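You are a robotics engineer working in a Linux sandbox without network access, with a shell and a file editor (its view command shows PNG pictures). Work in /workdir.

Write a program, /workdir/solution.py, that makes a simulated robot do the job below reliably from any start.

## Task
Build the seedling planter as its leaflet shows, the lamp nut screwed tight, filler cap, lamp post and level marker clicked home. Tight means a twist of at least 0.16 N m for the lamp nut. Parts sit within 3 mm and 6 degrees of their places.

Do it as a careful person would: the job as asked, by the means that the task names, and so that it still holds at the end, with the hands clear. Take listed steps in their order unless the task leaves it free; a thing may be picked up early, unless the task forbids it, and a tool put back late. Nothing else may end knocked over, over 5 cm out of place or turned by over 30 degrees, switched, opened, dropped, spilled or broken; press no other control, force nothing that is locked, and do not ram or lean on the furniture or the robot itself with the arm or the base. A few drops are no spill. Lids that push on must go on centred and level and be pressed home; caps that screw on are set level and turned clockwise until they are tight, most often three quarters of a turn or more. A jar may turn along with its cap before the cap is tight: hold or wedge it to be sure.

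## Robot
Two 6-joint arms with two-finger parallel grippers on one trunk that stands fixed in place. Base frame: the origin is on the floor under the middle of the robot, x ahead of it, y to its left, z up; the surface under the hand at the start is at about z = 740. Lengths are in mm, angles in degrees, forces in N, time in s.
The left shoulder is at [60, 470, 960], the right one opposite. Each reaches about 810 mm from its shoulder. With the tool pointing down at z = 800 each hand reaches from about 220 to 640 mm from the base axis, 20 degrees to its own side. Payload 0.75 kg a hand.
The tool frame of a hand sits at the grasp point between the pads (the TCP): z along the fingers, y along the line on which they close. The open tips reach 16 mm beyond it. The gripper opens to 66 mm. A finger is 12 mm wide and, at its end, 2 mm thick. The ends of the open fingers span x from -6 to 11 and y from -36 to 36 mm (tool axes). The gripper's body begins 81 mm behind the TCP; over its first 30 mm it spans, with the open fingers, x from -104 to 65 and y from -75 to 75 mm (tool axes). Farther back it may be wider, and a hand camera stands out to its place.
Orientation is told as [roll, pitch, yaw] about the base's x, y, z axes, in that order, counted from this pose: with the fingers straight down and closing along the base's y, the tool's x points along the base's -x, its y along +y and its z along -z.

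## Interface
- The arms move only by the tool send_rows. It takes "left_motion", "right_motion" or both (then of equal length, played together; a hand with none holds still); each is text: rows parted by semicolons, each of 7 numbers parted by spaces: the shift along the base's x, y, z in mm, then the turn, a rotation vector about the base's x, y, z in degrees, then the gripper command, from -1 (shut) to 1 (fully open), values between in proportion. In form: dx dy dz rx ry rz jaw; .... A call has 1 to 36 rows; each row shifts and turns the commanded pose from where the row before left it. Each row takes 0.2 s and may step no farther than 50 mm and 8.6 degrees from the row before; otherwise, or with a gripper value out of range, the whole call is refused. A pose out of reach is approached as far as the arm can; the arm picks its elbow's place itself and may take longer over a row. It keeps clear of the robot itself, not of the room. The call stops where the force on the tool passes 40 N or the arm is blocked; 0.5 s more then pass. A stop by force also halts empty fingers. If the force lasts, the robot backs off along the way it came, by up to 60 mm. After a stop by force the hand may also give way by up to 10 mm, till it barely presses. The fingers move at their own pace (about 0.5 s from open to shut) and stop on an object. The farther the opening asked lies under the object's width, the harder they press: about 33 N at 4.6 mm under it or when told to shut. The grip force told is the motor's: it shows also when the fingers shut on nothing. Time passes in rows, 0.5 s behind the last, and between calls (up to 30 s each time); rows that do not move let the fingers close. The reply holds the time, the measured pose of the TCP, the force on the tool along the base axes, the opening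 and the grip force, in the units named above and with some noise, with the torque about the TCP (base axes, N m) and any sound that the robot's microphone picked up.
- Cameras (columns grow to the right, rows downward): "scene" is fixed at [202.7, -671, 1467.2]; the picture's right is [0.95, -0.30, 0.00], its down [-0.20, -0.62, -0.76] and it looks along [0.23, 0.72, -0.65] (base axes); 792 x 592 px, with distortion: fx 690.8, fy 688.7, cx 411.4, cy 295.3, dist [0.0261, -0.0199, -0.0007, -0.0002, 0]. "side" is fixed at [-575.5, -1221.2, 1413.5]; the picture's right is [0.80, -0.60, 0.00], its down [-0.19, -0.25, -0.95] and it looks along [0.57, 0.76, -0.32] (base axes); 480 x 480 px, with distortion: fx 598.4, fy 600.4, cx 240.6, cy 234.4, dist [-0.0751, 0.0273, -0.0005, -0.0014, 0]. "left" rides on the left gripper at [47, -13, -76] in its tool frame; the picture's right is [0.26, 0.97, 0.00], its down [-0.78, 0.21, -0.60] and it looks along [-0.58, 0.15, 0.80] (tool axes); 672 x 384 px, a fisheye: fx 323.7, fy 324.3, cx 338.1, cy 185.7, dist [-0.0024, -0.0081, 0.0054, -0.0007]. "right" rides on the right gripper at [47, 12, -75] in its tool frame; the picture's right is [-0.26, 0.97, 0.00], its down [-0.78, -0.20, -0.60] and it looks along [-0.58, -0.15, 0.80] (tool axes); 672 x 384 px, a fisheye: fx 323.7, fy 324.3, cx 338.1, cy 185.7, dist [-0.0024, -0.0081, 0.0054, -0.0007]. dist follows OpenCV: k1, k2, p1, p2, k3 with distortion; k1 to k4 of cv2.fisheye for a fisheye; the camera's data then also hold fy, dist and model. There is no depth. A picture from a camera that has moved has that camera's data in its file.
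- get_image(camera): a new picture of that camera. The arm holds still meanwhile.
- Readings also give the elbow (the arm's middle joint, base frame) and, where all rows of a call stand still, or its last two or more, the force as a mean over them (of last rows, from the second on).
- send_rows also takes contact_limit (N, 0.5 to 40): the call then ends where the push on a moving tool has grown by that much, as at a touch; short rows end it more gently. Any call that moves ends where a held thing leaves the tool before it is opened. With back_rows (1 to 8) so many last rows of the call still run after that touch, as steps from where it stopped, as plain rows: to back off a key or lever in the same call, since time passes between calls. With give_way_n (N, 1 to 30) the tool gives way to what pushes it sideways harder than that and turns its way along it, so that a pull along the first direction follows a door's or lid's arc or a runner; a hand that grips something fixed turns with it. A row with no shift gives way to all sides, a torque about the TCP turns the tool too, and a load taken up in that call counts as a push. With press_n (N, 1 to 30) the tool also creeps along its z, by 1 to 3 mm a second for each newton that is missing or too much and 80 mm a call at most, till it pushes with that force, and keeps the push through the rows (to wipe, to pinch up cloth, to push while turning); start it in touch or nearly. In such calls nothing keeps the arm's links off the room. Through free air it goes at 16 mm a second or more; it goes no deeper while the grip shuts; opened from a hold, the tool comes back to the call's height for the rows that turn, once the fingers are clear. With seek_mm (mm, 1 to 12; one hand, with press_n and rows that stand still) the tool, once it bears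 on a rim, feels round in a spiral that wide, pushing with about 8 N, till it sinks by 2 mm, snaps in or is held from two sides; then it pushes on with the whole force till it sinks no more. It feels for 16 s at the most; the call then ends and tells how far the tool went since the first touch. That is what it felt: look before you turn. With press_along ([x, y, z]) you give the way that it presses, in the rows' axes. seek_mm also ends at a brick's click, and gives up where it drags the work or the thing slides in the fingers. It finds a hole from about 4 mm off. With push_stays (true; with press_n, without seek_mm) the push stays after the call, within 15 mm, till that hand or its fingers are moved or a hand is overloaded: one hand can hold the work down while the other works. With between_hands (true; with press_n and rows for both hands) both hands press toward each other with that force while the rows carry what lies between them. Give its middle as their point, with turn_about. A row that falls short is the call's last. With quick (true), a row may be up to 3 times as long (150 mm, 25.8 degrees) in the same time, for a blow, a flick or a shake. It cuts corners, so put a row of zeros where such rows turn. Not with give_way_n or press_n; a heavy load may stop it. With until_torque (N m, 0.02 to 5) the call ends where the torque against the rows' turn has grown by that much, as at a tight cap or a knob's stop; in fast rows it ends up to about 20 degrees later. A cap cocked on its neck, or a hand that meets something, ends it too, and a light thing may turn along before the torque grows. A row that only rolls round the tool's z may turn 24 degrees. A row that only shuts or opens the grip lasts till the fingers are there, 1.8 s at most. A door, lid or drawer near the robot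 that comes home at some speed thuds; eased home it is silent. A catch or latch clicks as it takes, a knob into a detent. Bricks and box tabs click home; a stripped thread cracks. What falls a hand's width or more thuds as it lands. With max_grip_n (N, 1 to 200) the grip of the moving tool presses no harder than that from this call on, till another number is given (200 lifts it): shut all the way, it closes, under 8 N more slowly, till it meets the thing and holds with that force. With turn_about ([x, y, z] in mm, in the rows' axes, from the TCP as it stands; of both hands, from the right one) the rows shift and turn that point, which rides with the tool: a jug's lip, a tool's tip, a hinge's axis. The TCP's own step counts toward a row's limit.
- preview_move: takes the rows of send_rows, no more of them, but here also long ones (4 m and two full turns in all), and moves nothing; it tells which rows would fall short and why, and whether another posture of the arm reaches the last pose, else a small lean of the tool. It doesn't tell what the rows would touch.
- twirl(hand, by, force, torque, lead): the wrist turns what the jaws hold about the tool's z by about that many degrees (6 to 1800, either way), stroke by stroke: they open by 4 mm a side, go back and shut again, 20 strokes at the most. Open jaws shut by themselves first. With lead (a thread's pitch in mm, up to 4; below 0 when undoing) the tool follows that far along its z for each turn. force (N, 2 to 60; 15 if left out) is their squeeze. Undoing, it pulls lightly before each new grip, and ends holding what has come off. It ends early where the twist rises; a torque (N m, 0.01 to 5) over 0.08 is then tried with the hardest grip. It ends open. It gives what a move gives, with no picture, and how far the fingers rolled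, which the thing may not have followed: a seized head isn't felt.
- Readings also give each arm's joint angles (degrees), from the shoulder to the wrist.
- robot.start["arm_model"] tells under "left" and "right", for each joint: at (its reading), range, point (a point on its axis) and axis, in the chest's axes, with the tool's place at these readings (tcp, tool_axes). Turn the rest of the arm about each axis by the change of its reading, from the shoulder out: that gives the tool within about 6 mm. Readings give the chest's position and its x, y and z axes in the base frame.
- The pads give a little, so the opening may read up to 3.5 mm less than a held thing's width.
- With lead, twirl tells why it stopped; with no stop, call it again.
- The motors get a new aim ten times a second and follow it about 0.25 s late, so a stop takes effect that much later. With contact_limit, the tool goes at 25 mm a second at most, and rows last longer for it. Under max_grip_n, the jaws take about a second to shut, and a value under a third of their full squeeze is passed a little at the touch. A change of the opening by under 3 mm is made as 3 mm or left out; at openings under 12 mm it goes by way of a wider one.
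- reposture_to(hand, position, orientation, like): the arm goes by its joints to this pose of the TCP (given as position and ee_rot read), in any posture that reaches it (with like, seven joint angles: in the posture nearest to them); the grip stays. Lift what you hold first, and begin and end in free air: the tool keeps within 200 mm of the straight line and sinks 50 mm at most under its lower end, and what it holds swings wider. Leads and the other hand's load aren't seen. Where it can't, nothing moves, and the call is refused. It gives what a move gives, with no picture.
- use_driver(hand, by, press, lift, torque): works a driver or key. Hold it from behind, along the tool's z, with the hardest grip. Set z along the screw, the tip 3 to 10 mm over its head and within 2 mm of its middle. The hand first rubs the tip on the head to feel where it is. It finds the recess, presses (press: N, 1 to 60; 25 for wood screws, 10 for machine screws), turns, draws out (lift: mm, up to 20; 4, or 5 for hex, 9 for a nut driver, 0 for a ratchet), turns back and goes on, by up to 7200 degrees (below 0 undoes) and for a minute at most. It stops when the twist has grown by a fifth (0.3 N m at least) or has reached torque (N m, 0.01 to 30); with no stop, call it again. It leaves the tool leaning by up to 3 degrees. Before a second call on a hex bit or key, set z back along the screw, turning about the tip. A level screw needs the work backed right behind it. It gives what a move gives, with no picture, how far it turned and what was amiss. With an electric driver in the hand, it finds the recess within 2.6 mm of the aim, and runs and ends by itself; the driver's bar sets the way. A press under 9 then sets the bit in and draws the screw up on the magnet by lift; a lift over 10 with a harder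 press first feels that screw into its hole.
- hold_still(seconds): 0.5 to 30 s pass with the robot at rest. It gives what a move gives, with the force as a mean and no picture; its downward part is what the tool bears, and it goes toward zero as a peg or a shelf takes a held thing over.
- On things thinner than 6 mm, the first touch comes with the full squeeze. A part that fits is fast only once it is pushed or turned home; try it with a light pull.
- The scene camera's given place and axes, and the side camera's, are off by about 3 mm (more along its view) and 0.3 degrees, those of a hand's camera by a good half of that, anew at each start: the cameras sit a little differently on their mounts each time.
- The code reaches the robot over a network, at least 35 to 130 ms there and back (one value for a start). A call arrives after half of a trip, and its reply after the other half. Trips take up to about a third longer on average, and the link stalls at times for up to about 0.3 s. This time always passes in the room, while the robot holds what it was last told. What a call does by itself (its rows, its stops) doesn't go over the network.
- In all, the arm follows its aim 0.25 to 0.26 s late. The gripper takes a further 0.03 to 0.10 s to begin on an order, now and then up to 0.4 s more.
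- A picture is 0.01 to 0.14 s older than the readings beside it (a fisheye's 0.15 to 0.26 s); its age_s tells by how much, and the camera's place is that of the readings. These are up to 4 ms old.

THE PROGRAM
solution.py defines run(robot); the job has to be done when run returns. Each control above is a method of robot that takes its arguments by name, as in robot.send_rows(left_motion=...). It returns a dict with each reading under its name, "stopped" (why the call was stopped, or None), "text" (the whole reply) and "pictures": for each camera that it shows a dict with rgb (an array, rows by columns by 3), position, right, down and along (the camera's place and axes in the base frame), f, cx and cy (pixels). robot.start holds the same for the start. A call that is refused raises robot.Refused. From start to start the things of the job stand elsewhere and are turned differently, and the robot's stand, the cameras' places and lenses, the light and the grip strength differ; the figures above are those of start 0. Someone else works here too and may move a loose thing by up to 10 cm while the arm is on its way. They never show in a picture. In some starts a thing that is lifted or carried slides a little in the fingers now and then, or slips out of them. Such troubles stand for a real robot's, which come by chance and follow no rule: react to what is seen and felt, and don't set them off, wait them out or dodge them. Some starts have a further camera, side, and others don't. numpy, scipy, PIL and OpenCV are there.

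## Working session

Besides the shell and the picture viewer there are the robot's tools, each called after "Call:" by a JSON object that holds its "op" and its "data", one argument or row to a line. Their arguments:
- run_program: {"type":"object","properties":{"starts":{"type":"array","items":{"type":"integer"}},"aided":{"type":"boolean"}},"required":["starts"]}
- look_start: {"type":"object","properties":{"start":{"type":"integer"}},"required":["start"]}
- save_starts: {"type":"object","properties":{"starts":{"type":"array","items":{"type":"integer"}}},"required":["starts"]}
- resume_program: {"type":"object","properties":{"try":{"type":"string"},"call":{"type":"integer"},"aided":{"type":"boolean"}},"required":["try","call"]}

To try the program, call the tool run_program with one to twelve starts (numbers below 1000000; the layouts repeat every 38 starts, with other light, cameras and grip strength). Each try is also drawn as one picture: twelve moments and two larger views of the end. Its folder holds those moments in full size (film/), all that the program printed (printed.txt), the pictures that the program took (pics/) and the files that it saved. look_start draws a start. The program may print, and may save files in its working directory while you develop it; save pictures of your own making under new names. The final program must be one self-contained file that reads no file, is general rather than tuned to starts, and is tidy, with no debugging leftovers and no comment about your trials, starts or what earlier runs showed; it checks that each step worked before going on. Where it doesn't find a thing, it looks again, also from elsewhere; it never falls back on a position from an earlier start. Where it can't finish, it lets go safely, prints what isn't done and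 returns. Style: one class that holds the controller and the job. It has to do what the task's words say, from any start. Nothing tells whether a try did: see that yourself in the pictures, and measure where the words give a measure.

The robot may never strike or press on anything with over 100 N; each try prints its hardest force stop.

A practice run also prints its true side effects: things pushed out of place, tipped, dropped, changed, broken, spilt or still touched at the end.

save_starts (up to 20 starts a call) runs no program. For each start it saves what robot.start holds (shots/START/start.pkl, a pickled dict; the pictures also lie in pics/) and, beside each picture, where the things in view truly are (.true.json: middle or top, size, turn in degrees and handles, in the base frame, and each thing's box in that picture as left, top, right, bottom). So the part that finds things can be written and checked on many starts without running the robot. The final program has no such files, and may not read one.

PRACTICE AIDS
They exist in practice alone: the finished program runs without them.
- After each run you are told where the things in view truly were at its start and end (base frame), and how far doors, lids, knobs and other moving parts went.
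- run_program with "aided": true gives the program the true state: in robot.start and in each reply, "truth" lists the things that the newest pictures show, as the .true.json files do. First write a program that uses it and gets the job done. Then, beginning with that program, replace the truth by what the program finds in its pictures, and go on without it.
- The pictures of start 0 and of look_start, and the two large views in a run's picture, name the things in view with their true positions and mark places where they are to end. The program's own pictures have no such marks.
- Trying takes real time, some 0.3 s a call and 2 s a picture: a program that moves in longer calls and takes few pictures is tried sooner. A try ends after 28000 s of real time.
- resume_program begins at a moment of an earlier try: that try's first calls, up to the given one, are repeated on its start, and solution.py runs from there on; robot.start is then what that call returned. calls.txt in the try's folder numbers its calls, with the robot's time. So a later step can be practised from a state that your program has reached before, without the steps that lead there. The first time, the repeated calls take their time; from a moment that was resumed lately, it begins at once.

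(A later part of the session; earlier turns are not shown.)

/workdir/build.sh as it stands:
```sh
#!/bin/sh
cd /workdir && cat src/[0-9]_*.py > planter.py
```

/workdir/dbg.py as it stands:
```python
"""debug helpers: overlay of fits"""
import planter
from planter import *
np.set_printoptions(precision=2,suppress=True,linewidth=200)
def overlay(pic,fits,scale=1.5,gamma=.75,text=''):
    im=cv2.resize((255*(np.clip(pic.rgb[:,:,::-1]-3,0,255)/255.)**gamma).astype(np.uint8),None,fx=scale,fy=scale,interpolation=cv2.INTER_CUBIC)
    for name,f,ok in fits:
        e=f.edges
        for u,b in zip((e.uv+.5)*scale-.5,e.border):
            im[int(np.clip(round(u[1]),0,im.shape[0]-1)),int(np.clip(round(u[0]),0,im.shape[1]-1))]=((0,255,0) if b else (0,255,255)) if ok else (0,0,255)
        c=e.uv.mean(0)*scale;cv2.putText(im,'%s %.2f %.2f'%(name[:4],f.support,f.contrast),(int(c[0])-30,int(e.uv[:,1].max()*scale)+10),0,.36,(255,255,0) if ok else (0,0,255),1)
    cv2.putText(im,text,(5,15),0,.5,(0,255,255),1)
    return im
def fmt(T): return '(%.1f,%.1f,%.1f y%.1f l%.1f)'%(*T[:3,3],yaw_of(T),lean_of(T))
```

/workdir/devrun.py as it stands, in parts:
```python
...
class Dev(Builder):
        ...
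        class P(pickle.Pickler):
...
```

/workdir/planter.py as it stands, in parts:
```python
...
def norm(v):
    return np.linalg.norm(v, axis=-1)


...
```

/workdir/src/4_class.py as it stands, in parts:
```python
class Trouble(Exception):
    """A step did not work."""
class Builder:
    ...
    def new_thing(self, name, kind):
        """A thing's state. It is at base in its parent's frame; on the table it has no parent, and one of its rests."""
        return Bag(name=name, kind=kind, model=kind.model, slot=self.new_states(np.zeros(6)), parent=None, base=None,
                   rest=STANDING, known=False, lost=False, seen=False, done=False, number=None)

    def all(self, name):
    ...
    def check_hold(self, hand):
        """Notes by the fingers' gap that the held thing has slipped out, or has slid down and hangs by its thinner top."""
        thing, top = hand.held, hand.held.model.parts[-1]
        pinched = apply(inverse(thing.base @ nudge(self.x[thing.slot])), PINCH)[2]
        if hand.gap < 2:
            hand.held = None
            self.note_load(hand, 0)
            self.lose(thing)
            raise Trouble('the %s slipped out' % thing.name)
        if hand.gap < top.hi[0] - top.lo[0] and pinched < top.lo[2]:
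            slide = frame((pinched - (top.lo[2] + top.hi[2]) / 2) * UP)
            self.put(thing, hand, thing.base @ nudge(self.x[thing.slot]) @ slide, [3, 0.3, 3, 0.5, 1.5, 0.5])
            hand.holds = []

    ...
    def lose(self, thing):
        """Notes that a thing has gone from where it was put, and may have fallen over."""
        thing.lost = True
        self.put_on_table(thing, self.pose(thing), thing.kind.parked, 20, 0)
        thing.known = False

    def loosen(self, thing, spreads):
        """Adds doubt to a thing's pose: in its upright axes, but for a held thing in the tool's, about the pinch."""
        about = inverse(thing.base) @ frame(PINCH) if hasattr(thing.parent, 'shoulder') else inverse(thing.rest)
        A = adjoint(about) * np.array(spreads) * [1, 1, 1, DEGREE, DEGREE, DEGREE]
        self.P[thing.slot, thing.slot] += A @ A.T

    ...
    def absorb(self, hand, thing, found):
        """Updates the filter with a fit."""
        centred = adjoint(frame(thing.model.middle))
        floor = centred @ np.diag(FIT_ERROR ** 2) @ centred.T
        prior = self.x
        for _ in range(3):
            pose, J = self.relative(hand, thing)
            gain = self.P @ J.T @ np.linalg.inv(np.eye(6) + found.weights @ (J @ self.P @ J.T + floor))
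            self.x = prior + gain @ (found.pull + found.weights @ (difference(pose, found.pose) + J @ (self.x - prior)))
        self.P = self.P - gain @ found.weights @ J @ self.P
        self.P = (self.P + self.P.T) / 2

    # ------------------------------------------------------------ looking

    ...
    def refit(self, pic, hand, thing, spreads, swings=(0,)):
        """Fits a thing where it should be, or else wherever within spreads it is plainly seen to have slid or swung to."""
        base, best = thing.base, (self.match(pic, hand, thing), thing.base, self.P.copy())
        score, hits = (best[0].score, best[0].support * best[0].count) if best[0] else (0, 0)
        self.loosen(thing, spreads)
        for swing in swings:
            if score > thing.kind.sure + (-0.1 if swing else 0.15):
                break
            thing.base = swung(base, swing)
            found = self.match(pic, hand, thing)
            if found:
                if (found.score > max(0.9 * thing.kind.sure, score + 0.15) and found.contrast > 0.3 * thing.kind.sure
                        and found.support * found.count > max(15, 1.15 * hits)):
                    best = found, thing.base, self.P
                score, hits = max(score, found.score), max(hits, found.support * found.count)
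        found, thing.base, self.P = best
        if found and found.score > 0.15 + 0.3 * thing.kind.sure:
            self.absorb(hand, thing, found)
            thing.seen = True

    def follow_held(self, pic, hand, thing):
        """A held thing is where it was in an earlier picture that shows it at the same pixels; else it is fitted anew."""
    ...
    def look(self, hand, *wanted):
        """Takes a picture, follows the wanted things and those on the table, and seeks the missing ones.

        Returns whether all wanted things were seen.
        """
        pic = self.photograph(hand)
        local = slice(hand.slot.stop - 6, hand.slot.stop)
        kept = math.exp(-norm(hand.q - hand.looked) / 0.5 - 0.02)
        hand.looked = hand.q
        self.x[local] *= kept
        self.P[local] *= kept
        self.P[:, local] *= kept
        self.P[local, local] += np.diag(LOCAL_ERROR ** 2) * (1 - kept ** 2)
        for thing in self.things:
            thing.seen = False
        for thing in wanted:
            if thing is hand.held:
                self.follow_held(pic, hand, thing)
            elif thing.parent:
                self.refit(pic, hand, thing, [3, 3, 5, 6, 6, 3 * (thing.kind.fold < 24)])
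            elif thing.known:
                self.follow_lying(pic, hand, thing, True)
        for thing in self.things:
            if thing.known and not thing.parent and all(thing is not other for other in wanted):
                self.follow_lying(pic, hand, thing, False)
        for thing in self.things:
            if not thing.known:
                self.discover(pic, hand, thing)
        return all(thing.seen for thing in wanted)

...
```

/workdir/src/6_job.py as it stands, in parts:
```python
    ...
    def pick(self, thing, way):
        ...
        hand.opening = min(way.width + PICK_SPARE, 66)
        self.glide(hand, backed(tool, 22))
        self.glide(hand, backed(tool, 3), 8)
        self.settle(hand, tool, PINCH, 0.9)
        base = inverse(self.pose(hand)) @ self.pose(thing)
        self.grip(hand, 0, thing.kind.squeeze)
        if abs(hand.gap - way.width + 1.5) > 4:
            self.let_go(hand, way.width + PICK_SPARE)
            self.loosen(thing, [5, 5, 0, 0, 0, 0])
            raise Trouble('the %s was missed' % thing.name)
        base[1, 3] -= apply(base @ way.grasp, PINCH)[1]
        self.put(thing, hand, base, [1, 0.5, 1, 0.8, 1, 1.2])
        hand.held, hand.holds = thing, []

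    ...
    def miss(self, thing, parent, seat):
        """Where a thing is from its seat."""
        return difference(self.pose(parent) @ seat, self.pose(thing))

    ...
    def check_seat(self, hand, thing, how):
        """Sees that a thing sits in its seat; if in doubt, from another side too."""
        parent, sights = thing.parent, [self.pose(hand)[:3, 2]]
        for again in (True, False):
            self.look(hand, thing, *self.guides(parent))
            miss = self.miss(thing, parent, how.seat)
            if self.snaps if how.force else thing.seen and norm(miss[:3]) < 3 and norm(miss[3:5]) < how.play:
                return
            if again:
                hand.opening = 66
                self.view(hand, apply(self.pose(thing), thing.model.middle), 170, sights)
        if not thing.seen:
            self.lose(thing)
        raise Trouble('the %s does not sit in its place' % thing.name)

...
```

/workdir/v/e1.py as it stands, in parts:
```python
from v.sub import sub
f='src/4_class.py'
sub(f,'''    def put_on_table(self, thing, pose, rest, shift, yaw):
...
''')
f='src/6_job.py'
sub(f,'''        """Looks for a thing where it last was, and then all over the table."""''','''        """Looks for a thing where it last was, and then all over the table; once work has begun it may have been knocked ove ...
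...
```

```bash
cd /workdir && cat > v/e2.py <<'E'
from v.sub import sub
f='src/4_class.py'
sub(f,'''        """A thing's state. It is at base in its parent's frame; on the table it has no parent, and one of its rests."""''',
'''        """A thing's state. It is at base in its parent's frame; on the table it has no parent, and one of its rests.

        Seen is the score of its fit in the last picture, or 0.
        """''')
sub(f,"known=False, lost=False, seen=False,","known=False, lost=False, seen=0,")
sub(f,'''            self.absorb(hand, thing, found)
            thing.seen = True

    def follow_held''','''            self.absorb(hand, thing, found)

    def follow_held''')
sub(f,'''                thing.seen = True
                return
        self.loosen(thing, [1, 0.2, 1.5''','''                thing.seen = 1
                return
        self.loosen(thing, [1, 0.2, 1.5''')
sub(f,'''            self.absorb(hand, thing, found)
            thing.seen = True
        elif''','''            self.absorb(hand, thing, found)
        elif''')
sub(f,'''                self.absorb(hand, thing, found)
                thing.seen = True
                return
''','''                return self.absorb(hand, thing, found)
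''')
sub(f,"            thing.seen = False\n","            thing.seen = 0\n")
sub(f,'''        self.P = (self.P + self.P.T) / 2
''','''        self.P = (self.P + self.P.T) / 2
        thing.seen = found.score
''')
f='src/6_job.py'
sub(f,"if self.snaps if how.force else thing.seen and norm(miss[:3]) < 3","if self.snaps if how.force else thing.seen > 0.62 and norm(miss[:3]) < 3")
sub(f,'''            self.loosen(thing, [5, 5, 0, 0, 0, 0])
            raise Trouble('the %s was missed' % thing.name)''','''            self.lose(thing)
            raise Trouble('the %s was missed' % thing.name)''')
E
PYTHONPATH=. python v/e2.py; grep -n "seen" src/*.py | grep -v "c.seen\|\"\"\"" | cut -c1-170; ./build.sh; cat dev_solution.py; cmp dev_solution.py solution.py
```

```text
src/1_geo.py:230:               seen=np.r_[outline | crease, (abs(cos) < 0.97) & (c * cx >= 0) & (s * cy >= 0)])
src/4_class.py:37:                   rest=STANDING, known=False, lost=False, seen=0, done=False, number=None)
src/4_class.py:265:        thing.seen = found.score
src/4_class.py:320:                thing.seen = 1
src/4_class.py:326:        if thing.seen and thing.name != 'post':
src/4_class.py:354:        Returns whether all wanted things were seen.
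src/4_class.py:365:            thing.seen = 0
src/4_class.py:379:        return all(thing.seen for thing in wanted)
src/6_job.py:232:        if not any(guide.seen for guide in self.guides(parent)):
src/6_job.py:233:            raise Trouble('the %s is not seen' % parent.name)
src/6_job.py:316:            if self.snaps if how.force else thing.seen > 0.62 and norm(miss[:3]) < 3 and norm(miss[3:5]) < how.play:
src/6_job.py:321:        if not thing.seen:
src/6_job.py:420:            if not self.look(hand, nut, head) and not nut.seen:
src/6_job.py:421:                raise Trouble('the nut is not seen on the post')
import sys;sys.path.insert(0,'/workdir')
from devrun import *
def run(robot):
    b=begin(robot)
    guard(b,b.build)
```

```bash
cd /workdir
OMP_NUM_THREADS=1 timeout 300 python v/dry.py 2 7 2>&1 | tail -4
```

```text
2 t=798 pics=126 cpu=23 pumR0/0P floL0/0P capR0/10P marR0/0P pumL1/-10 capR1/-20 pluL1/-30 domR1/-20 domR2/-30 posR2/-38
7 t=798 pics=126 cpu=24 pumL0/0P floL0/10P capR0/10P marR0/-10P capR1/-20 potL1/20 pluL2/-38 domR1/-20 domR3/-38 posR2/-38
```

Call:
{"op": "run_program", "data": {
  "starts": [38,40,42,43,44,45,46,48,51,52,54,57],
  "aided": true
}}

```text
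start 38: the program ran to its end; ended at 1180 s after 651 calls; force stops 0; side effects: none; picture: runs/036_start38/film.png
truly, at the start (base frame, mm): planter trough middle [608.0, 130.0, 771.0], turned -80.0 degrees; water pump middle [373.0, 220.0, 765.0], turned -100.0 degrees; level float middle [433.0, 188.0, 782.0], turned -119.0 degrees; planter deck middle [502.0, 387.0, 757.0], turned 0.0 degrees; net pot middle [309.0, 418.0, 760.0], turned -121.0 degrees; seedling plug middle [413.0, 595.0, 770.0], turned -114.0 degrees; grow dome middle [392.0, -276.0, 760.0], turned -123.0 degrees; net pot middle [409.0, 490.0, 760.0], turned -102.0 degrees; seedling plug middle [503.0, 570.0, 770.0], turned -21.0 degrees; grow dome middle [481.0, -271.0, 760.0], turned -57.0 degrees; net pot middle [688.0, 434.0, 760.0], turned -91.0 degrees; seedling plug middle [575.0, 566.0, 770.0], turned -17.0 degrees; grow dome middle [565.0, -283.0, 760.0], turned -75.0 degrees; net pot middle [661.0, 528.0, 760.0], turned -103.0 degrees; seedling plug middle [725.0, 500.0, 770.0], turned 96.0 degrees; grow dome middle [677.0, -260.0, 760.0], turned -84.0 degrees
truly, at the end (base frame, mm): planter trough middle [375.0, 19.0, 771.0], turned 180.0 degrees; water pump middle [420.0, 9.0, 771.0], turned -1.0 degrees; level float middle [270.0, 8.0, 788.0], turned -106.0 degrees; planter deck middle [374.0, 38.0, 813.0], turned 179.0 degrees; net pot middle [270.0, 61.0, 794.0], turned -123.0 degrees; seedling plug middle [270.0, 61.0, 806.0], turned -117.0 degrees; grow dome middle [271.0, 60.0, 826.0], turned -124.0 degrees; net pot middle [339.0, 61.0, 794.0], turned -104.0 degrees; seedling plug middle [339.0, 61.0, 806.0], turned -21.0 degrees; grow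 dome middle [340.0, 61.0, 826.0], turned -57.0 degrees; net pot middle [479.0, 59.0, 794.0], turned -94.0 degrees; seedling plug middle [409.0, 61.0, 806.0], turned -19.0 degrees; grow dome middle [409.0, 60.0, 826.0], turned -91.0 degrees; net pot middle [410.0, 60.0, 794.0], turned -106.0 degrees; seedling plug middle [480.0, 59.0, 806.0], turned 79.0 degrees; grow dome middle [480.0, 60.0, 826.0], turned -98.0 degrees
k r nut[0.73/0.42/52] d=[-0.1  0.  -0.9 -0.  -0.1 -0.1] head[0.83/0.55/59] d=[ 0.1 -0.  -0.  -0.  -0.  -0.1]
#640    drive r 1 mv [-0.1  0.1  0.2  0.3  0.  -0. ] err [ 0.06  0.01  0.07 -0.2  -0.14 -0.01] tcp [ 0.2  0.1 -0.4] 
#641  grip 0 gap 27.1 F 25.4
   #643 send_rows STOP stopped in row 5 (right hand): the torque grew by the amount asked; the commanded pose is now the measured one []
#643    roll to 140 at -68.6 twist -0.22 gap 27.1 z 962.8 stopped in row 5 (right hand): the torque grew by the amount asked; the commanded pose is now the measured one
#644    roll to -61 at -62.8 twist 0.31 gap 27.1 z 962.7 
#645    roll to -55 at -57.4 twist 0.39 gap 27.1 z 962.8 
#646  grip 46 gap 46.2 F 0.0
#647  grip 46 gap 46.2 F 0.1
#648    drive r 5 mv [  0.    1.6 -11.6   0.    9.9  -0. ] err [-0.02  0.23  0.19 -0.   -0.   -1.05] tcp [ 0.  -0.4 -3.1] C F[-17.2, -23.5, -9.5] gap 46.2
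#649  look r nut[0.97/0.86/37] d=[-0.1  0.6 -0.3 -0.1  0.1 -0. ] head[0.96/0.92/97] d=[-0.1  0.7 -0.1 -0.9 -0.  -0.4]
#649  miss nut [-0.1  0.1 -0.2 -1.6  0.2  0.8]
The planter is built.
#650    drive r 18 mv [-42.1 -63.2  87.1   0.2 -24.5  68.3] err [-0.15  0.31  0.24  0.65 -0.48 -1.46] tcp [ 0.2  1.7 -2.6] 
#651    drive l 1 mv [ 0.1  1.3 -0.5 -0.1 -0.1  0.6] err [-0.09  0.99  0.11  0.09  0.14 -0.49] tcp [-0.5  0.1 -4.6] 
#651 CHECKPOINT end t=1180 real 1972
trough(375.2,39.5,739.8 y-179.9 l0.1); deck(374.9,39.6,795.7 y179.9 l0.2); head(374.6,-39.0,921.3 y179.4 l1.5); post(375.4,-38.8,766.1 y-179.8 l0.3); pump(420.5,11.3,745.9 y180.0 l0.3); pot(269.7,61.3,774.9 y179.9 l1.2); pot(340.0,61.7,774.4 y179.9 l0.5); pot(479.8,61.9,774.4 y179.9 l0.6); pot(409.8,61.6,774.9 y179.9 l1.0); plug(479.3,62.6,776.1 y179.9 l0.6); plug(409.6,62.0,776.1 y179.9 l0.7); plug(339.8,62.2,776.1 y179.9 l0.7); plug(269.6,61.9,775.8 y179.9 l0.7); dome(480.0,62.7,806.6 y179.9 l0.9); dome(270.3,61.3,806.4 y179.9 l1.6); dome(339.8,62.3,806.4 y179.9 l1.3); dome(409.4,62.0,806.6 y179.9 l0.8); float(270.4,9.7,745.8 y-179.9 l0.2); cap(479.7,9.5,806.6 y179.9 l0.2); nut(374.7,-38.5,943.4 y-179.8 l0.3); marker(270.3,9.1,822.5 y179.9 l0.7)
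left off [ 0.5   0.25 -0.11 -0.85  0.78 -1.34] sag [ 0.   -0.01 -0.05  0.07  0.13  0.  ] shift [-1.12  2.09  0.28] lag [-0.08 -0.15 -0.06 -0.64 -0.25 -0.3   0.16  1.15  0.5   0.05  0.15  0.22]
right off [-0.78  0.25 -0.15  3.14  1.07  0.97] sag [ 0.   -0.02 -0.06  0.05  0.11  0.  ] shift [ 3.97 -2.15  0.17] lag [-0.08 -0.16 -0.05 -0.6  -0.39 -0.3   0.11  1.11  0.35  0.1   0.24  0.11]

start 40: the program ran to its end; ended at 1028 s after 595 calls; force stops 0; side effects: none; picture: runs/036_start40/film.png
truly, at the start (base frame, mm): planter trough middle [585.0, 52.0, 771.0], turned -98.0 degrees; water pump middle [341.0, 14.0, 765.0], turned -128.0 degrees; level float middle [434.0, 99.0, 782.0], turned -64.0 degrees; planter deck middle [545.0, 294.0, 757.0], turned -4.0 degrees; net pot middle [393.0, 399.0, 760.0], turned -88.0 degrees; seedling plug middle [436.0, 474.0, 770.0], turned -56.0 degrees; grow dome middle [338.0, -238.0, 760.0], turned -70.0 degrees; net pot middle [518.0, 410.0, 760.0], turned -89.0 degrees; seedling plug middle [491.0, 463.0, 770.0], turned -6.0 degrees; grow dome middle [404.0, -387.0, 760.0], turned -91.0 degrees; net pot middle [589.0, 403.0, 760.0], turned -97.0 degrees; seedling plug middle [572.0, 503.0, 770.0], turned -18.0 degrees; grow dome middle [504.0, -415.0, 760.0], turned -61.0 degrees; net pot middle [653.0, 400.0, 760.0], turned -90.0 degrees; seedling plug middle [729.0, 496.0, 770.0], turned 29.0 degrees; grow dome middle [715.0, -360.0, 760.0], turned -71.0 degrees
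truly, at the end (base frame, mm): planter trough middle [393.0, 10.0, 771.0], turned 180.0 degrees; water pump middle [438.0, -1.0, 771.0], turned -180.0 degrees; level float middle [287.0, -2.0, 788.0], turned -62.0 degrees; planter deck middle [392.0, 28.0, 813.0], turned 180.0 degrees; net pot middle [288.0, 52.0, 794.0], turned -91.0 degrees; seedling plug middle [288.0, 51.0, 806.0], turned -57.0 degrees; grow dome middle [357.0, 51.0, 826.0], turned -26.0 degrees; net pot middle [358.0, 51.0, 794.0], turned -91.0 degrees; seedling plug middle [358.0, 51.0, 806.0], turned -7.0 degrees; grow dome middle [289.0, 52.0, 826.0], turned -91.0 degrees; net pot middle [427.0, 51.0, 794.0], turned -94.0 degrees; seedling plug middle [427.0, 51.0, 806.0], turned -13.0 degrees; grow dome middle [427.0, 51.0, 826.0], turned -139.0 degrees; net pot middle [497.0, 51.0, 794.0], turned -117.0 degrees; seedling plug middle [497.0, 51.0, 806.0], turned -12.0 degrees; grow dome middle [497.0, 51.0, 826.0], turned -71.0 degrees
ve r 1 mv [ 0.   0.3 -0.9 -0.1  1.   0.3] err [-0.06 -0.24  0.76  0.07 -0.98 -0.3 ] tcp [ 0.8  0.5 -1.7] 
#584    drive r 1 mv [ 0.1  0.2 -0.8 -0.1  1.   0.3] err [-0.08 -0.23  0.71  0.11 -0.5  -0.33] tcp [-0.1 -0.7 -1.6] 
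#585  grip 0 gap 28.0 F 32.8
   #587 send_rows STOP stopped in row 6 (right hand): the torque grew by the amount asked; the commanded pose is now the measured one []
#587    roll to 140 at -58.8 twist -0.17 gap 27.6 z 962.7 stopped in row 6 (right hand): the torque grew by the amount asked; the commanded pose is now the measured one
#588    roll to -51 at -53.3 twist 0.36 gap 27.4 z 962.8 
#589    roll to -45 at -47.9 twist 0.35 gap 27.4 z 962.8 
#590  grip 46 gap 46.4 F 0.1
#591  grip 46 gap 46.4 F 0.1
#592    drive r 5 mv [  0.    2.  -12.2   0.   10.2  -0. ] err [-0.07  0.24  0.23  0.07 -0.01 -1.05] tcp [ 0.1 -0.5 -3.4] C F[-18.1, -22.3, -10.2] gap 46.4
#593  look r nut[1.00/0.88/36] d=[ 0.5  0.3 -1.2 -0.1  0.1 -0.2] head[1.00/0.94/85] d=[ 0.2  0.2  0.1 -1.  -0.3 -0.6]
#593  miss nut [-0.3  0.1 -0.2 -1.4 -0.   0.8]
The planter is built.
#594    drive r 17 mv [-39.2 -64.5  89.4   0.1 -25.7  60.9] err [-0.87  0.25  0.25  0.97 -0.76 -2.18] tcp [ 1.6  0.1 -2.3] 
#595    drive l 1 mv [ 0.3  0.9 -0.7 -0.2  0.5  0.2] err [-0.36  0.93  0.21  0.24 -0.74 -0.28] tcp [ 1.8 -1.  -4.9] 
#595 CHECKPOINT end t=1028 real 1780
trough(397.7,25.7,739.8 y180.0 l0.1); deck(397.0,25.6,795.5 y179.9 l0.1); head(397.3,-52.6,920.7 y179.5 l1.4); post(397.2,-52.9,765.6 y-179.7 l0.3); pump(442.9,-2.3,746.0 y-179.9 l0.3); pot(291.9,48.0,774.5 y179.9 l0.3); pot(501.5,48.0,774.7 y179.9 l0.5); pot(432.0,47.6,774.5 y179.9 l1.4); pot(362.3,48.0,774.4 y179.9 l0.7); plug(292.0,48.5,775.9 y179.9 l0.6); plug(431.9,46.9,775.9 y179.9 l0.7); plug(501.5,48.1,776.1 y179.9 l0.6); plug(362.1,48.1,776.0 y179.9 l0.6); dome(362.0,47.9,806.1 y179.9 l0.0); dome(292.6,48.0,806.1 y179.9 l1.5); dome(431.7,48.3,806.3 y179.9 l0.8); dome(501.8,48.6,806.5 y179.9 l0.8); float(292.8,-3.8,746.1 y180.0 l0.2); cap(501.9,-4.7,806.6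 y179.9 l0.2); nut(397.7,-52.2,942.8 y-179.7 l0.2); marker(292.3,-5.0,822.3 y179.9 l1.1)
left off [-0.15  0.37 -0.23  0.02 -2.43 -1.29] sag [ 0.   -0.02 -0.02 -0.    0.2   0.  ] shift [-3.15  0.6   0.93] lag [-0.08 -0.14 -0.08 -0.65 -0.26 -0.3   0.15  1.04  0.3   0.07  0.03  0.12]
right off [-0.42  0.15  0.07  0.57  0.15  0.53] sag [ 0.   -0.01 -0.01  0.05 -0.01  0.  ] shift [ 3.74 -1.62  0.63] lag [-0.08 -0.15 -0.06 -0.61 -0.38 -0.3   0.13  1.13  0.47  0.09  0.24  0.22]

start 42: the program ran to its end; ended at 284 s after 145 calls; force stops 0; side effects: none; picture: runs/036_start42/film.png
truly, at the start (base frame, mm): planter trough middle [594.0, 49.0, 771.0], turned -85.0 degrees; water pump middle [415.0, 155.0, 765.0], turned -111.0 degrees; level float middle [385.0, 77.0, 782.0], turned -82.0 degrees; planter deck middle [538.0, 292.0, 757.0], turned 5.0 degrees; net pot middle [417.0, 401.0, 760.0], turned -89.0 degrees; seedling plug middle [358.0, 463.0, 770.0], turned -94.0 degrees; grow dome middle [422.0, -381.0, 760.0], turned -65.0 degrees; net pot middle [527.0, 411.0, 760.0], turned -86.0 degrees; seedling plug middle [458.0, 459.0, 770.0], turned -73.0 degrees; grow dome middle [505.0, -398.0, 760.0], turned -98.0 degrees; net pot middle [594.0, 418.0, 760.0], turned -90.0 degrees; seedling plug middle [538.0, 490.0, 770.0], turned 10.0 degrees; grow dome middle [593.0, -384.0, 760.0], turned -105.0 degrees; net pot middle [672.0, 412.0, 760.0], turned -107.0 degrees; seedling plug middle [758.0, 469.0, 770.0], turned 48.0 degrees; grow dome middle [694.0, -364.0, 760.0], turned -106.0 degrees
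truly, at the end (base frame, mm): planter trough middle [384.0, 52.0, 771.0], turned -163.0 degrees; water pump middle [254.0, 166.0, 765.0], turned -111.0 degrees; level float middle [333.0, 186.0, 782.0], turned -82.0 degrees; planter deck middle [538.0, 292.0, 757.0], turned 5.0 degrees; net pot middle [417.0, 401.0, 760.0], turned -89.0 degrees; seedling plug middle [358.0, 463.0, 770.0], turned -94.0 degrees; grow dome middle [422.0, -381.0, 760.0], turned -65.0 degrees; net pot middle [527.0, 411.0, 760.0], turned -86.0 degrees; seedling plug middle [458.0, 459.0, 770.0], turned -73.0 degrees; grow dome middle [505.0, -398.0, 760.0], turned -98.0 degrees; net pot middle [594.0, 418.0, 760.0], turned -90.0 degrees; seedling plug middle [538.0, 490.0, 770.0], turned 10.0 degrees; grow dome middle [593.0, -384.0, 760.0], turned -105.0 degrees; net pot middle [672.0, 412.0, 760.0], turned -107.0 degrees; seedling plug middle [758.0, 469.0, 770.0], turned 48.0 degrees; grow dome middle [694.0, -364.0, 760.0], turned -106.0 degrees
=[0. 0. 0. 0. 0. 0.]
Traceback (most recent call last):
  File "/workdir/devrun.py", line 53, in find
    try: return super().find(t,*a)
                ~~~~~~~~~~~~^^^^^^
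  File "/workdir/planter.py", line 1377, in find
    raise Trouble('the %s is not to be found' % thing.name)
planter.Trouble: the marker is not to be found

During handling of the above exception, another exception occurred:

Traceback (most recent call last):
  File "/workdir/devrun.py", line 93, in guard
    try: f()
         ~^^
  File "/workdir/planter.py", line 1826, in build
    self.insist(*steps[0][1:])
    ~~~~~~~~~~~^^^^^^^^^^^^^^^
  File "/workdir/devrun.py", line 66, in insist
    return super().insist(step,*a)
           ~~~~~~~~~~~~~~^^^^^^^^^
  File "/workdir/planter.py", line 1806, in insist
    return step(*arguments)
  File "/workdir/planter.py", line 1573, in fetch_trough
    self.clear_way([start] + [T for _, route in tows for T in route])
    ~~~~~~~~~~~~~~^^^^^^^^^^^^^^^^^^^^^^^^^^^^^^^^^^^^^^^^^^^^^^^^^^^
  File "/workdir/planter.py", line 1528, in clear_way
    self.find(thing)
    ~~~~~~~~~^^^^^^^
  File "/workdir/devrun.py", line 55, in find
    if 'not to be found' in str(e): raise RuntimeError(str(e))
                                    ^^^^^^^^^^^^^^^^^^^^^^^^^^
RuntimeError: the marker is not to be found
#145 CHECKPOINT end t=284 real 386
trough(385.5,63.0,739.7 y-163.6 l0.1); deck(548.5,285.1,740.1 y4.1 l0.1); head(512.4,-281.9,739.9 y-171.1 l0.0); post(689.4,-305.6,739.7 y-1.1 l0.2); pump(261.8,161.1,740.0 y68.5 l0.0); pot(428.5,394.9,740.2 y0.0 l0.0); pot(606.0,410.7,740.0 y0.0 l0.1); pot(684.5,403.5,740.0 y-0.0 l0.2); pot(538.6,404.0,740.2 y0.0 l0.1); plug(470.4,452.3,739.9 y-0.0 l0.0); plug(369.4,457.3,739.9 y-0.0 l0.0); plug(550.9,482.9,740.3 y-0.0 l0.0); plug(773.1,459.5,740.2 y-0.0 l0.1); dome(424.6,-389.8,740.2 y-0.0 l0.0); dome(506.9,-407.5,740.2 y0.0 l0.0); dome(595.9,-393.7,739.8 y0.0 l0.0); dome(696.9,-375.6,739.9 y-0.0 l0.0); float(342.0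,180.7,740.4 y0.3 l0.0); cap(262.5,-98.9,739.6 y0.1 l0.0); nut(323.9,-166.3,739.6 y0.0 l0.0); marker(502.0,-25.5,748.0 y-90.0 l90.0)
left off [ 0.67  0.44 -1.06 -4.69 -1.15 -1.97] sag [ 0.   -0.03  0.07  0.07 -0.19  0.  ] shift [4.79 3.08 0.18] lag [-0.08 -0.15 -0.06 -0.64 -0.29 -0.3   0.15  0.96  0.37  0.11  0.12  0.19]
right off [-0.58  0.27 -0.17 -0.21 -2.18 -1.65] sag [ 0.   -0.   -0.01 -0.04  0.06  0.  ] shift [-7.31 -3.51  1.16] lag [-0.08 -0.16 -0.06 -0.74 -0.3  -0.3   0.12  1.05  0.37  0.05  0.13  0.2 ]

start 43: the program ran to its end; ended at 1123 s after 647 calls; force stops 0; side effects: none; picture: runs/036_start43/film.png
truly, at the start (base frame, mm): planter trough middle [561.0, 40.0, 771.0], turned -85.0 degrees; water pump middle [379.0, 147.0, 765.0], turned -69.0 degrees; level float middle [423.0, 85.0, 782.0], turned -81.0 degrees; planter deck middle [482.0, 284.0, 757.0], turned -3.0 degrees; net pot middle [436.0, 421.0, 760.0], turned -68.0 degrees; seedling plug middle [341.0, 434.0, 770.0], turned -97.0 degrees; grow dome middle [348.0, -330.0, 760.0], turned -101.0 degrees; net pot middle [525.0, 391.0, 760.0], turned -78.0 degrees; seedling plug middle [445.0, 499.0, 770.0], turned -17.0 degrees; grow dome middle [493.0, -334.0, 760.0], turned -67.0 degrees; net pot middle [598.0, 411.0, 760.0], turned -85.0 degrees; seedling plug middle [552.0, 491.0, 770.0], turned 11.0 degrees; grow dome middle [573.0, -379.0, 760.0], turned -87.0 degrees; net pot middle [676.0, 411.0, 760.0], turned -84.0 degrees; seedling plug middle [735.0, 463.0, 770.0], turned 70.0 degrees; grow dome middle [650.0, -392.0, 760.0], turned -95.0 degrees
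truly, at the end (base frame, mm): planter trough middle [398.0, 5.0, 771.0], turned -179.0 degrees; water pump middle [443.0, -5.0, 771.0], turned -180.0 degrees; level float middle [293.0, -8.0, 788.0], turned -79.0 degrees; planter deck middle [397.0, 23.0, 813.0], turned -179.0 degrees; net pot middle [292.0, 43.0, 794.0], turned -74.0 degrees; seedling plug middle [291.0, 43.0, 806.0], turned -100.0 degrees; grow dome middle [292.0, 43.0, 826.0], turned -100.0 degrees; net pot middle [362.0, 44.0, 794.0], turned -74.0 degrees; seedling plug middle [362.0, 44.0, 806.0], turned -13.0 degrees; grow dome middle [362.0, 44.0, 826.0], turned -67.0 degrees; net pot middle [431.0, 44.0, 794.0], turned -86.0 degrees; seedling plug middle [432.0, 44.0, 806.0], turned 8.0 degrees; grow dome middle [432.0, 45.0, 826.0], turned -86.0 degrees; net pot middle [501.0, 48.0, 794.0], turned -134.0 degrees; seedling plug middle [501.0, 48.0, 806.0], turned 20.0 degrees; grow dome middle [502.0, 48.0, 826.0], turned -93.0 degrees
41/57] d=[-0.1 -0.   0.  -0.  -0.  -0.1]
#635    drive r 1 mv [ 0.  -0.4  1.  -0.2 -0.8  0. ] err [-0.01  0.39 -0.35  0.11  0.33  0.07] tcp [-0.2  0.2 -1.8] 
#636  grip 0 gap 27.4 F 28.3
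   #638 send_rows STOP stopped in row 6 (right hand): the torque grew by the amount asked; the commanded pose is now the measured one []
#638    roll to 140 at -58.0 twist -0.16 gap 27.4 z 963.2 stopped in row 6 (right hand): the torque grew by the amount asked; the commanded pose is now the measured one
#639    roll to -50 at -52.2 twist 0.27 gap 27.4 z 963.1 
#640    roll to -44 at -46.8 twist 0.33 gap 27.4 z 962.6 
#641    roll to -39 at -41.4 twist 0.33 gap 27.4 z 962.4 
#642  grip 46 gap 46.2 F 0.0
#643  grip 46 gap 46.2 F 0.0
#644    drive r 5 mv [ -0.    2.2 -12.7  -0.   10.4   0. ] err [-0.02 -0.23  0.69  0.23 -0.87 -0.9 ] tcp [ 0.3  1.3 -1.3] C F[-18.0, -19.9, -9.1] gap 46.2
#645  look r nut[0.98/0.81/44] d=[ 0.2  0.5 -0.9 -0.1  0.2  0.1] head[1.00/0.83/81] d=[ 0.1  0.4 -0.  -0.9  0.2 -1.3]
#645  miss nut [-0.3  0.2 -0.3 -1.6 -0.4  1.5]
The planter is built.
#646    drive r 16 mv [-38.9 -63.9  89.5  -0.7 -25.8  53.3] err [-0.76 -0.15  1.24  0.82 -1.12 -1.99] tcp [-2.  -0.7 -5.7] 
#647    drive l 1 mv [-0.4  1.3 -0.3  0.1 -0.1 -0.3] err [0.13 0.72 0.21 0.07 0.08 0.14] tcp [-0.7  1.  -4. ] 
#647 CHECKPOINT end t=1123 real 2137
trough(397.0,23.4,740.0 y-178.9 l0.1); deck(396.8,23.3,795.8 y-178.6 l0.3); head(398.6,-55.4,921.3 y179.4 l1.6); post(398.5,-55.0,766.4 y-179.1 l0.1); pump(442.5,-3.3,746.3 y-179.1 l0.4); pot(290.9,43.2,775.4 y-178.6 l1.3); pot(501.3,48.3,774.7 y-178.6 l0.5); pot(431.0,46.1,775.0 y-178.6 l1.3); pot(361.3,44.2,775.0 y-178.6 l1.6); plug(291.0,42.8,776.7 y-178.6 l0.1); plug(361.1,44.1,776.3 y-178.6 l0.4); plug(431.4,46.4,776.3 y-178.6 l0.7); plug(501.0,48.1,776.0 y-178.6 l0.4); dome(291.6,41.7,807.1 y-178.6 l0.5); dome(361.2,44.3,806.5 y-178.6 l1.1); dome(430.9,46.6,806.8 y-178.6 l0.4); dome(501.0,49.8,806.6 y-178.6 l0.6); float(292.7,-9.1,746.4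 y-178.9 l0.4); cap(502.5,-4.2,806.5 y-178.6 l0.3); nut(398.7,-55.0,943.4 y-179.1 l0.1); marker(293.5,-8.7,822.9 y-178.6 l1.0)
left off [ 0.41 -0.03  0.22 -1.05  1.04  2.13] sag [ 0.    0.02 -0.08 -0.03  0.19  0.  ] shift [2.83 1.96 0.08] lag [-0.08 -0.14 -0.06 -0.52 -0.3  -0.3   0.14  1.1   0.44  0.09  0.14  0.21]
right off [ 0.38  0.25 -0.16 -1.09 -0.09 -0.89] sag [ 0.   -0.01 -0.03  0.11  0.38  0.  ] shift [-1.78  0.52  0.42] lag [-0.08 -0.16 -0.08 -0.52 -0.24 -0.3   0.14  1.15  0.64  0.1  -0.02  0.14]

start 44: the program ran to its end; ended at 1073 s after 633 calls; force stops 0; side effects: none; picture: runs/036_start44/film.png
truly, at the start (base frame, mm): planter trough middle [596.0, 45.0, 771.0], turned -97.0 degrees; water pump middle [421.0, 176.0, 765.0], turned -68.0 degrees; level float middle [403.0, 65.0, 782.0], turned -107.0 degrees; planter deck middle [531.0, 302.0, 757.0], turned -1.0 degrees; net pot middle [411.0, 438.0, 760.0], turned -88.0 degrees; seedling plug middle [320.0, 361.0, 770.0], turned -52.0 degrees; grow dome middle [446.0, -390.0, 760.0], turned -83.0 degrees; net pot middle [511.0, 400.0, 760.0], turned -90.0 degrees; seedling plug middle [473.0, 457.0, 770.0], turned -42.0 degrees; grow dome middle [523.0, -398.0, 760.0], turned -84.0 degrees; net pot middle [599.0, 408.0, 760.0], turned -84.0 degrees; seedling plug middle [721.0, 486.0, 770.0], turned -6.0 degrees; grow dome middle [604.0, -365.0, 760.0], turned -107.0 degrees; net pot middle [667.0, 413.0, 760.0], turned -95.0 degrees; seedling plug middle [740.0, 395.0, 770.0], turned 33.0 degrees; grow dome middle [761.0, -328.0, 760.0], turned -112.0 degrees
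truly, at the end (base frame, mm): planter trough middle [392.0, 1.0, 771.0], turned 180.0 degrees; water pump middle [437.0, -10.0, 771.0], turned -1.0 degrees; level float middle [286.0, -11.0, 788.0], turned -107.0 degrees; planter deck middle [391.0, 19.0, 813.0], turned 180.0 degrees; net pot middle [286.0, 41.0, 794.0], turned -85.0 degrees; seedling plug middle [286.0, 41.0, 806.0], turned -46.0 degrees; grow dome middle [286.0, 41.0, 826.0], turned -84.0 degrees; net pot middle [356.0, 41.0, 794.0], turned -90.0 degrees; seedling plug middle [356.0, 41.0, 806.0], turned -40.0 degrees; grow dome middle [356.0, 41.0, 826.0], turned -84.0 degrees; net pot middle [426.0, 41.0, 794.0], turned -86.0 degrees; seedling plug middle [426.0, 41.0, 806.0], turned -22.0 degrees; grow dome middle [426.0, 42.0, 826.0], turned -108.0 degrees; net pot middle [496.0, 40.0, 794.0], turned -127.0 degrees; seedling plug middle [495.0, 40.0, 806.0], turned -11.0 degrees; grow dome middle [496.0, 41.0, 826.0], turned 172.0 degrees
147.8 twist -0.01 gap 46.3 z 964.1 
#622  miss nut [ -0.2  -0.  178.7  -0.   -0.    0. ]
#623  look r nut[1.00/0.65/51] d=[-0.4 -0.1 -0.8  0.  -0.2 -0. ] head[0.88/0.47/57] d=[-0.2 -0.1  0.  -0.   0.  -0. ]
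#624  grip 0 gap 28.6 F 32.6
   #625 send_rows STOP stopped in row 12 (right hand): the torque grew by the amount asked; the commanded pose is now the measured one []
#625    roll to 140 at 36.1 twist -0.16 gap 27.6 z 963.8 stopped in row 12 (right hand): the torque grew by the amount asked; the commanded pose is now the measured one
#626    roll to 44 at 41.9 twist 0.29 gap 27.6 z 963.8 
#627    roll to 50 at 47.5 twist 0.31 gap 27.6 z 963.7 
#628  grip 46 gap 46.3 F 0.1
#629  grip 46 gap 46.3 F 0.0
#630    drive r 5 mv [ -0.    1.3 -10.9  -0.    9.5   0. ] err [ 0.04  0.49 -0.24 -0.14  0.46 -0.87] tcp [-0.3 -0.5 -3.3] C F[-14.4, -18.7, -8.6] gap 46.3
#631  look r nut[1.00/0.92/48] d=[ 0.7  0.3 -0.5  0.   0.2 -0. ] head[0.94/0.84/50] d=[ 0.6  0.  -0.1 -0.9 -0.2 -0.9]
#631  miss nut [-0.2  0.3  0.1 -1.4  0.   1.3]
The planter is built.
#632    drive r 14 mv [-39.2 -61.5  84.5  -0.2 -24.5 -38.7] err [ 0.03  0.06  0.34  0.03 -0.39 -1.12] tcp [-0.3  0.2 -2. ] 
#633    drive l 2 mv [-0.   1.1  0.2  0.3 -0.5  0. ] err [ 0.09  0.91 -0.19  0.01  0.43 -0.02] tcp [-0.1  0.4 -2.8] 
#633 CHECKPOINT end t=1073 real 1898
trough(388.7,18.8,739.8 y-179.7 l0.2); deck(388.8,18.5,795.4 y-179.8 l0.3); head(389.3,-60.1,921.0 y179.4 l1.6); post(388.9,-60.0,766.0 y-179.3 l0.2); pump(434.3,-8.9,746.0 y-179.7 l0.2); pot(284.2,39.7,774.8 y-179.8 l1.1); pot(423.0,41.4,774.4 y-179.8 l1.1); pot(493.7,40.9,774.3 y-179.8 l0.4); pot(353.3,40.5,774.6 y-179.8 l0.8); plug(283.3,39.9,776.2 y-179.8 l0.8); plug(493.4,40.7,775.7 y-179.8 l0.9); plug(424.3,40.8,775.8 y-179.8 l1.2); plug(354.2,40.4,776.2 y-179.8 l0.4); dome(423.3,41.3,806.3 y-179.8 l0.6); dome(283.3,39.3,806.6 y-179.8 l1.1); dome(353.2,40.5,806.1 y-179.8 l0.6); dome(493.9,41.1,806.0 y-179.8 l0.7); float(283.5,-11.3,745.9 y-179.7 l0.2); cap(494.0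,-11.2,806.1 y-179.8 l0.4); nut(389.6,-59.8,943.4 y-179.3 l0.3); marker(284.2,-12.6,822.3 y-179.8 l1.1)
left off [ 0.05  0.36 -0.06  0.03  0.76  0.1 ] sag [ 0.   -0.01 -0.05  0.04  0.19  0.  ] shift [-0.84  0.29  1.39] lag [-0.08 -0.15 -0.05 -0.48 -0.21 -0.3   0.13  1.11  0.32  0.07  0.18  0.11]
right off [-0.38  0.25  0.18  1.13  1.56  2.87] sag [ 0.   -0.01 -0.03  0.1   0.01  0.  ] shift [ 3.09 -2.5   1.53] lag [-0.08 -0.16 -0.05 -0.41 -0.27 -0.3   0.16  1.15  0.34  0.09  0.33  0.15]

start 45: the program ran to its end; ended at 161 s after 78 calls; force stops 0; side effects: none; picture: runs/036_start45/film.png
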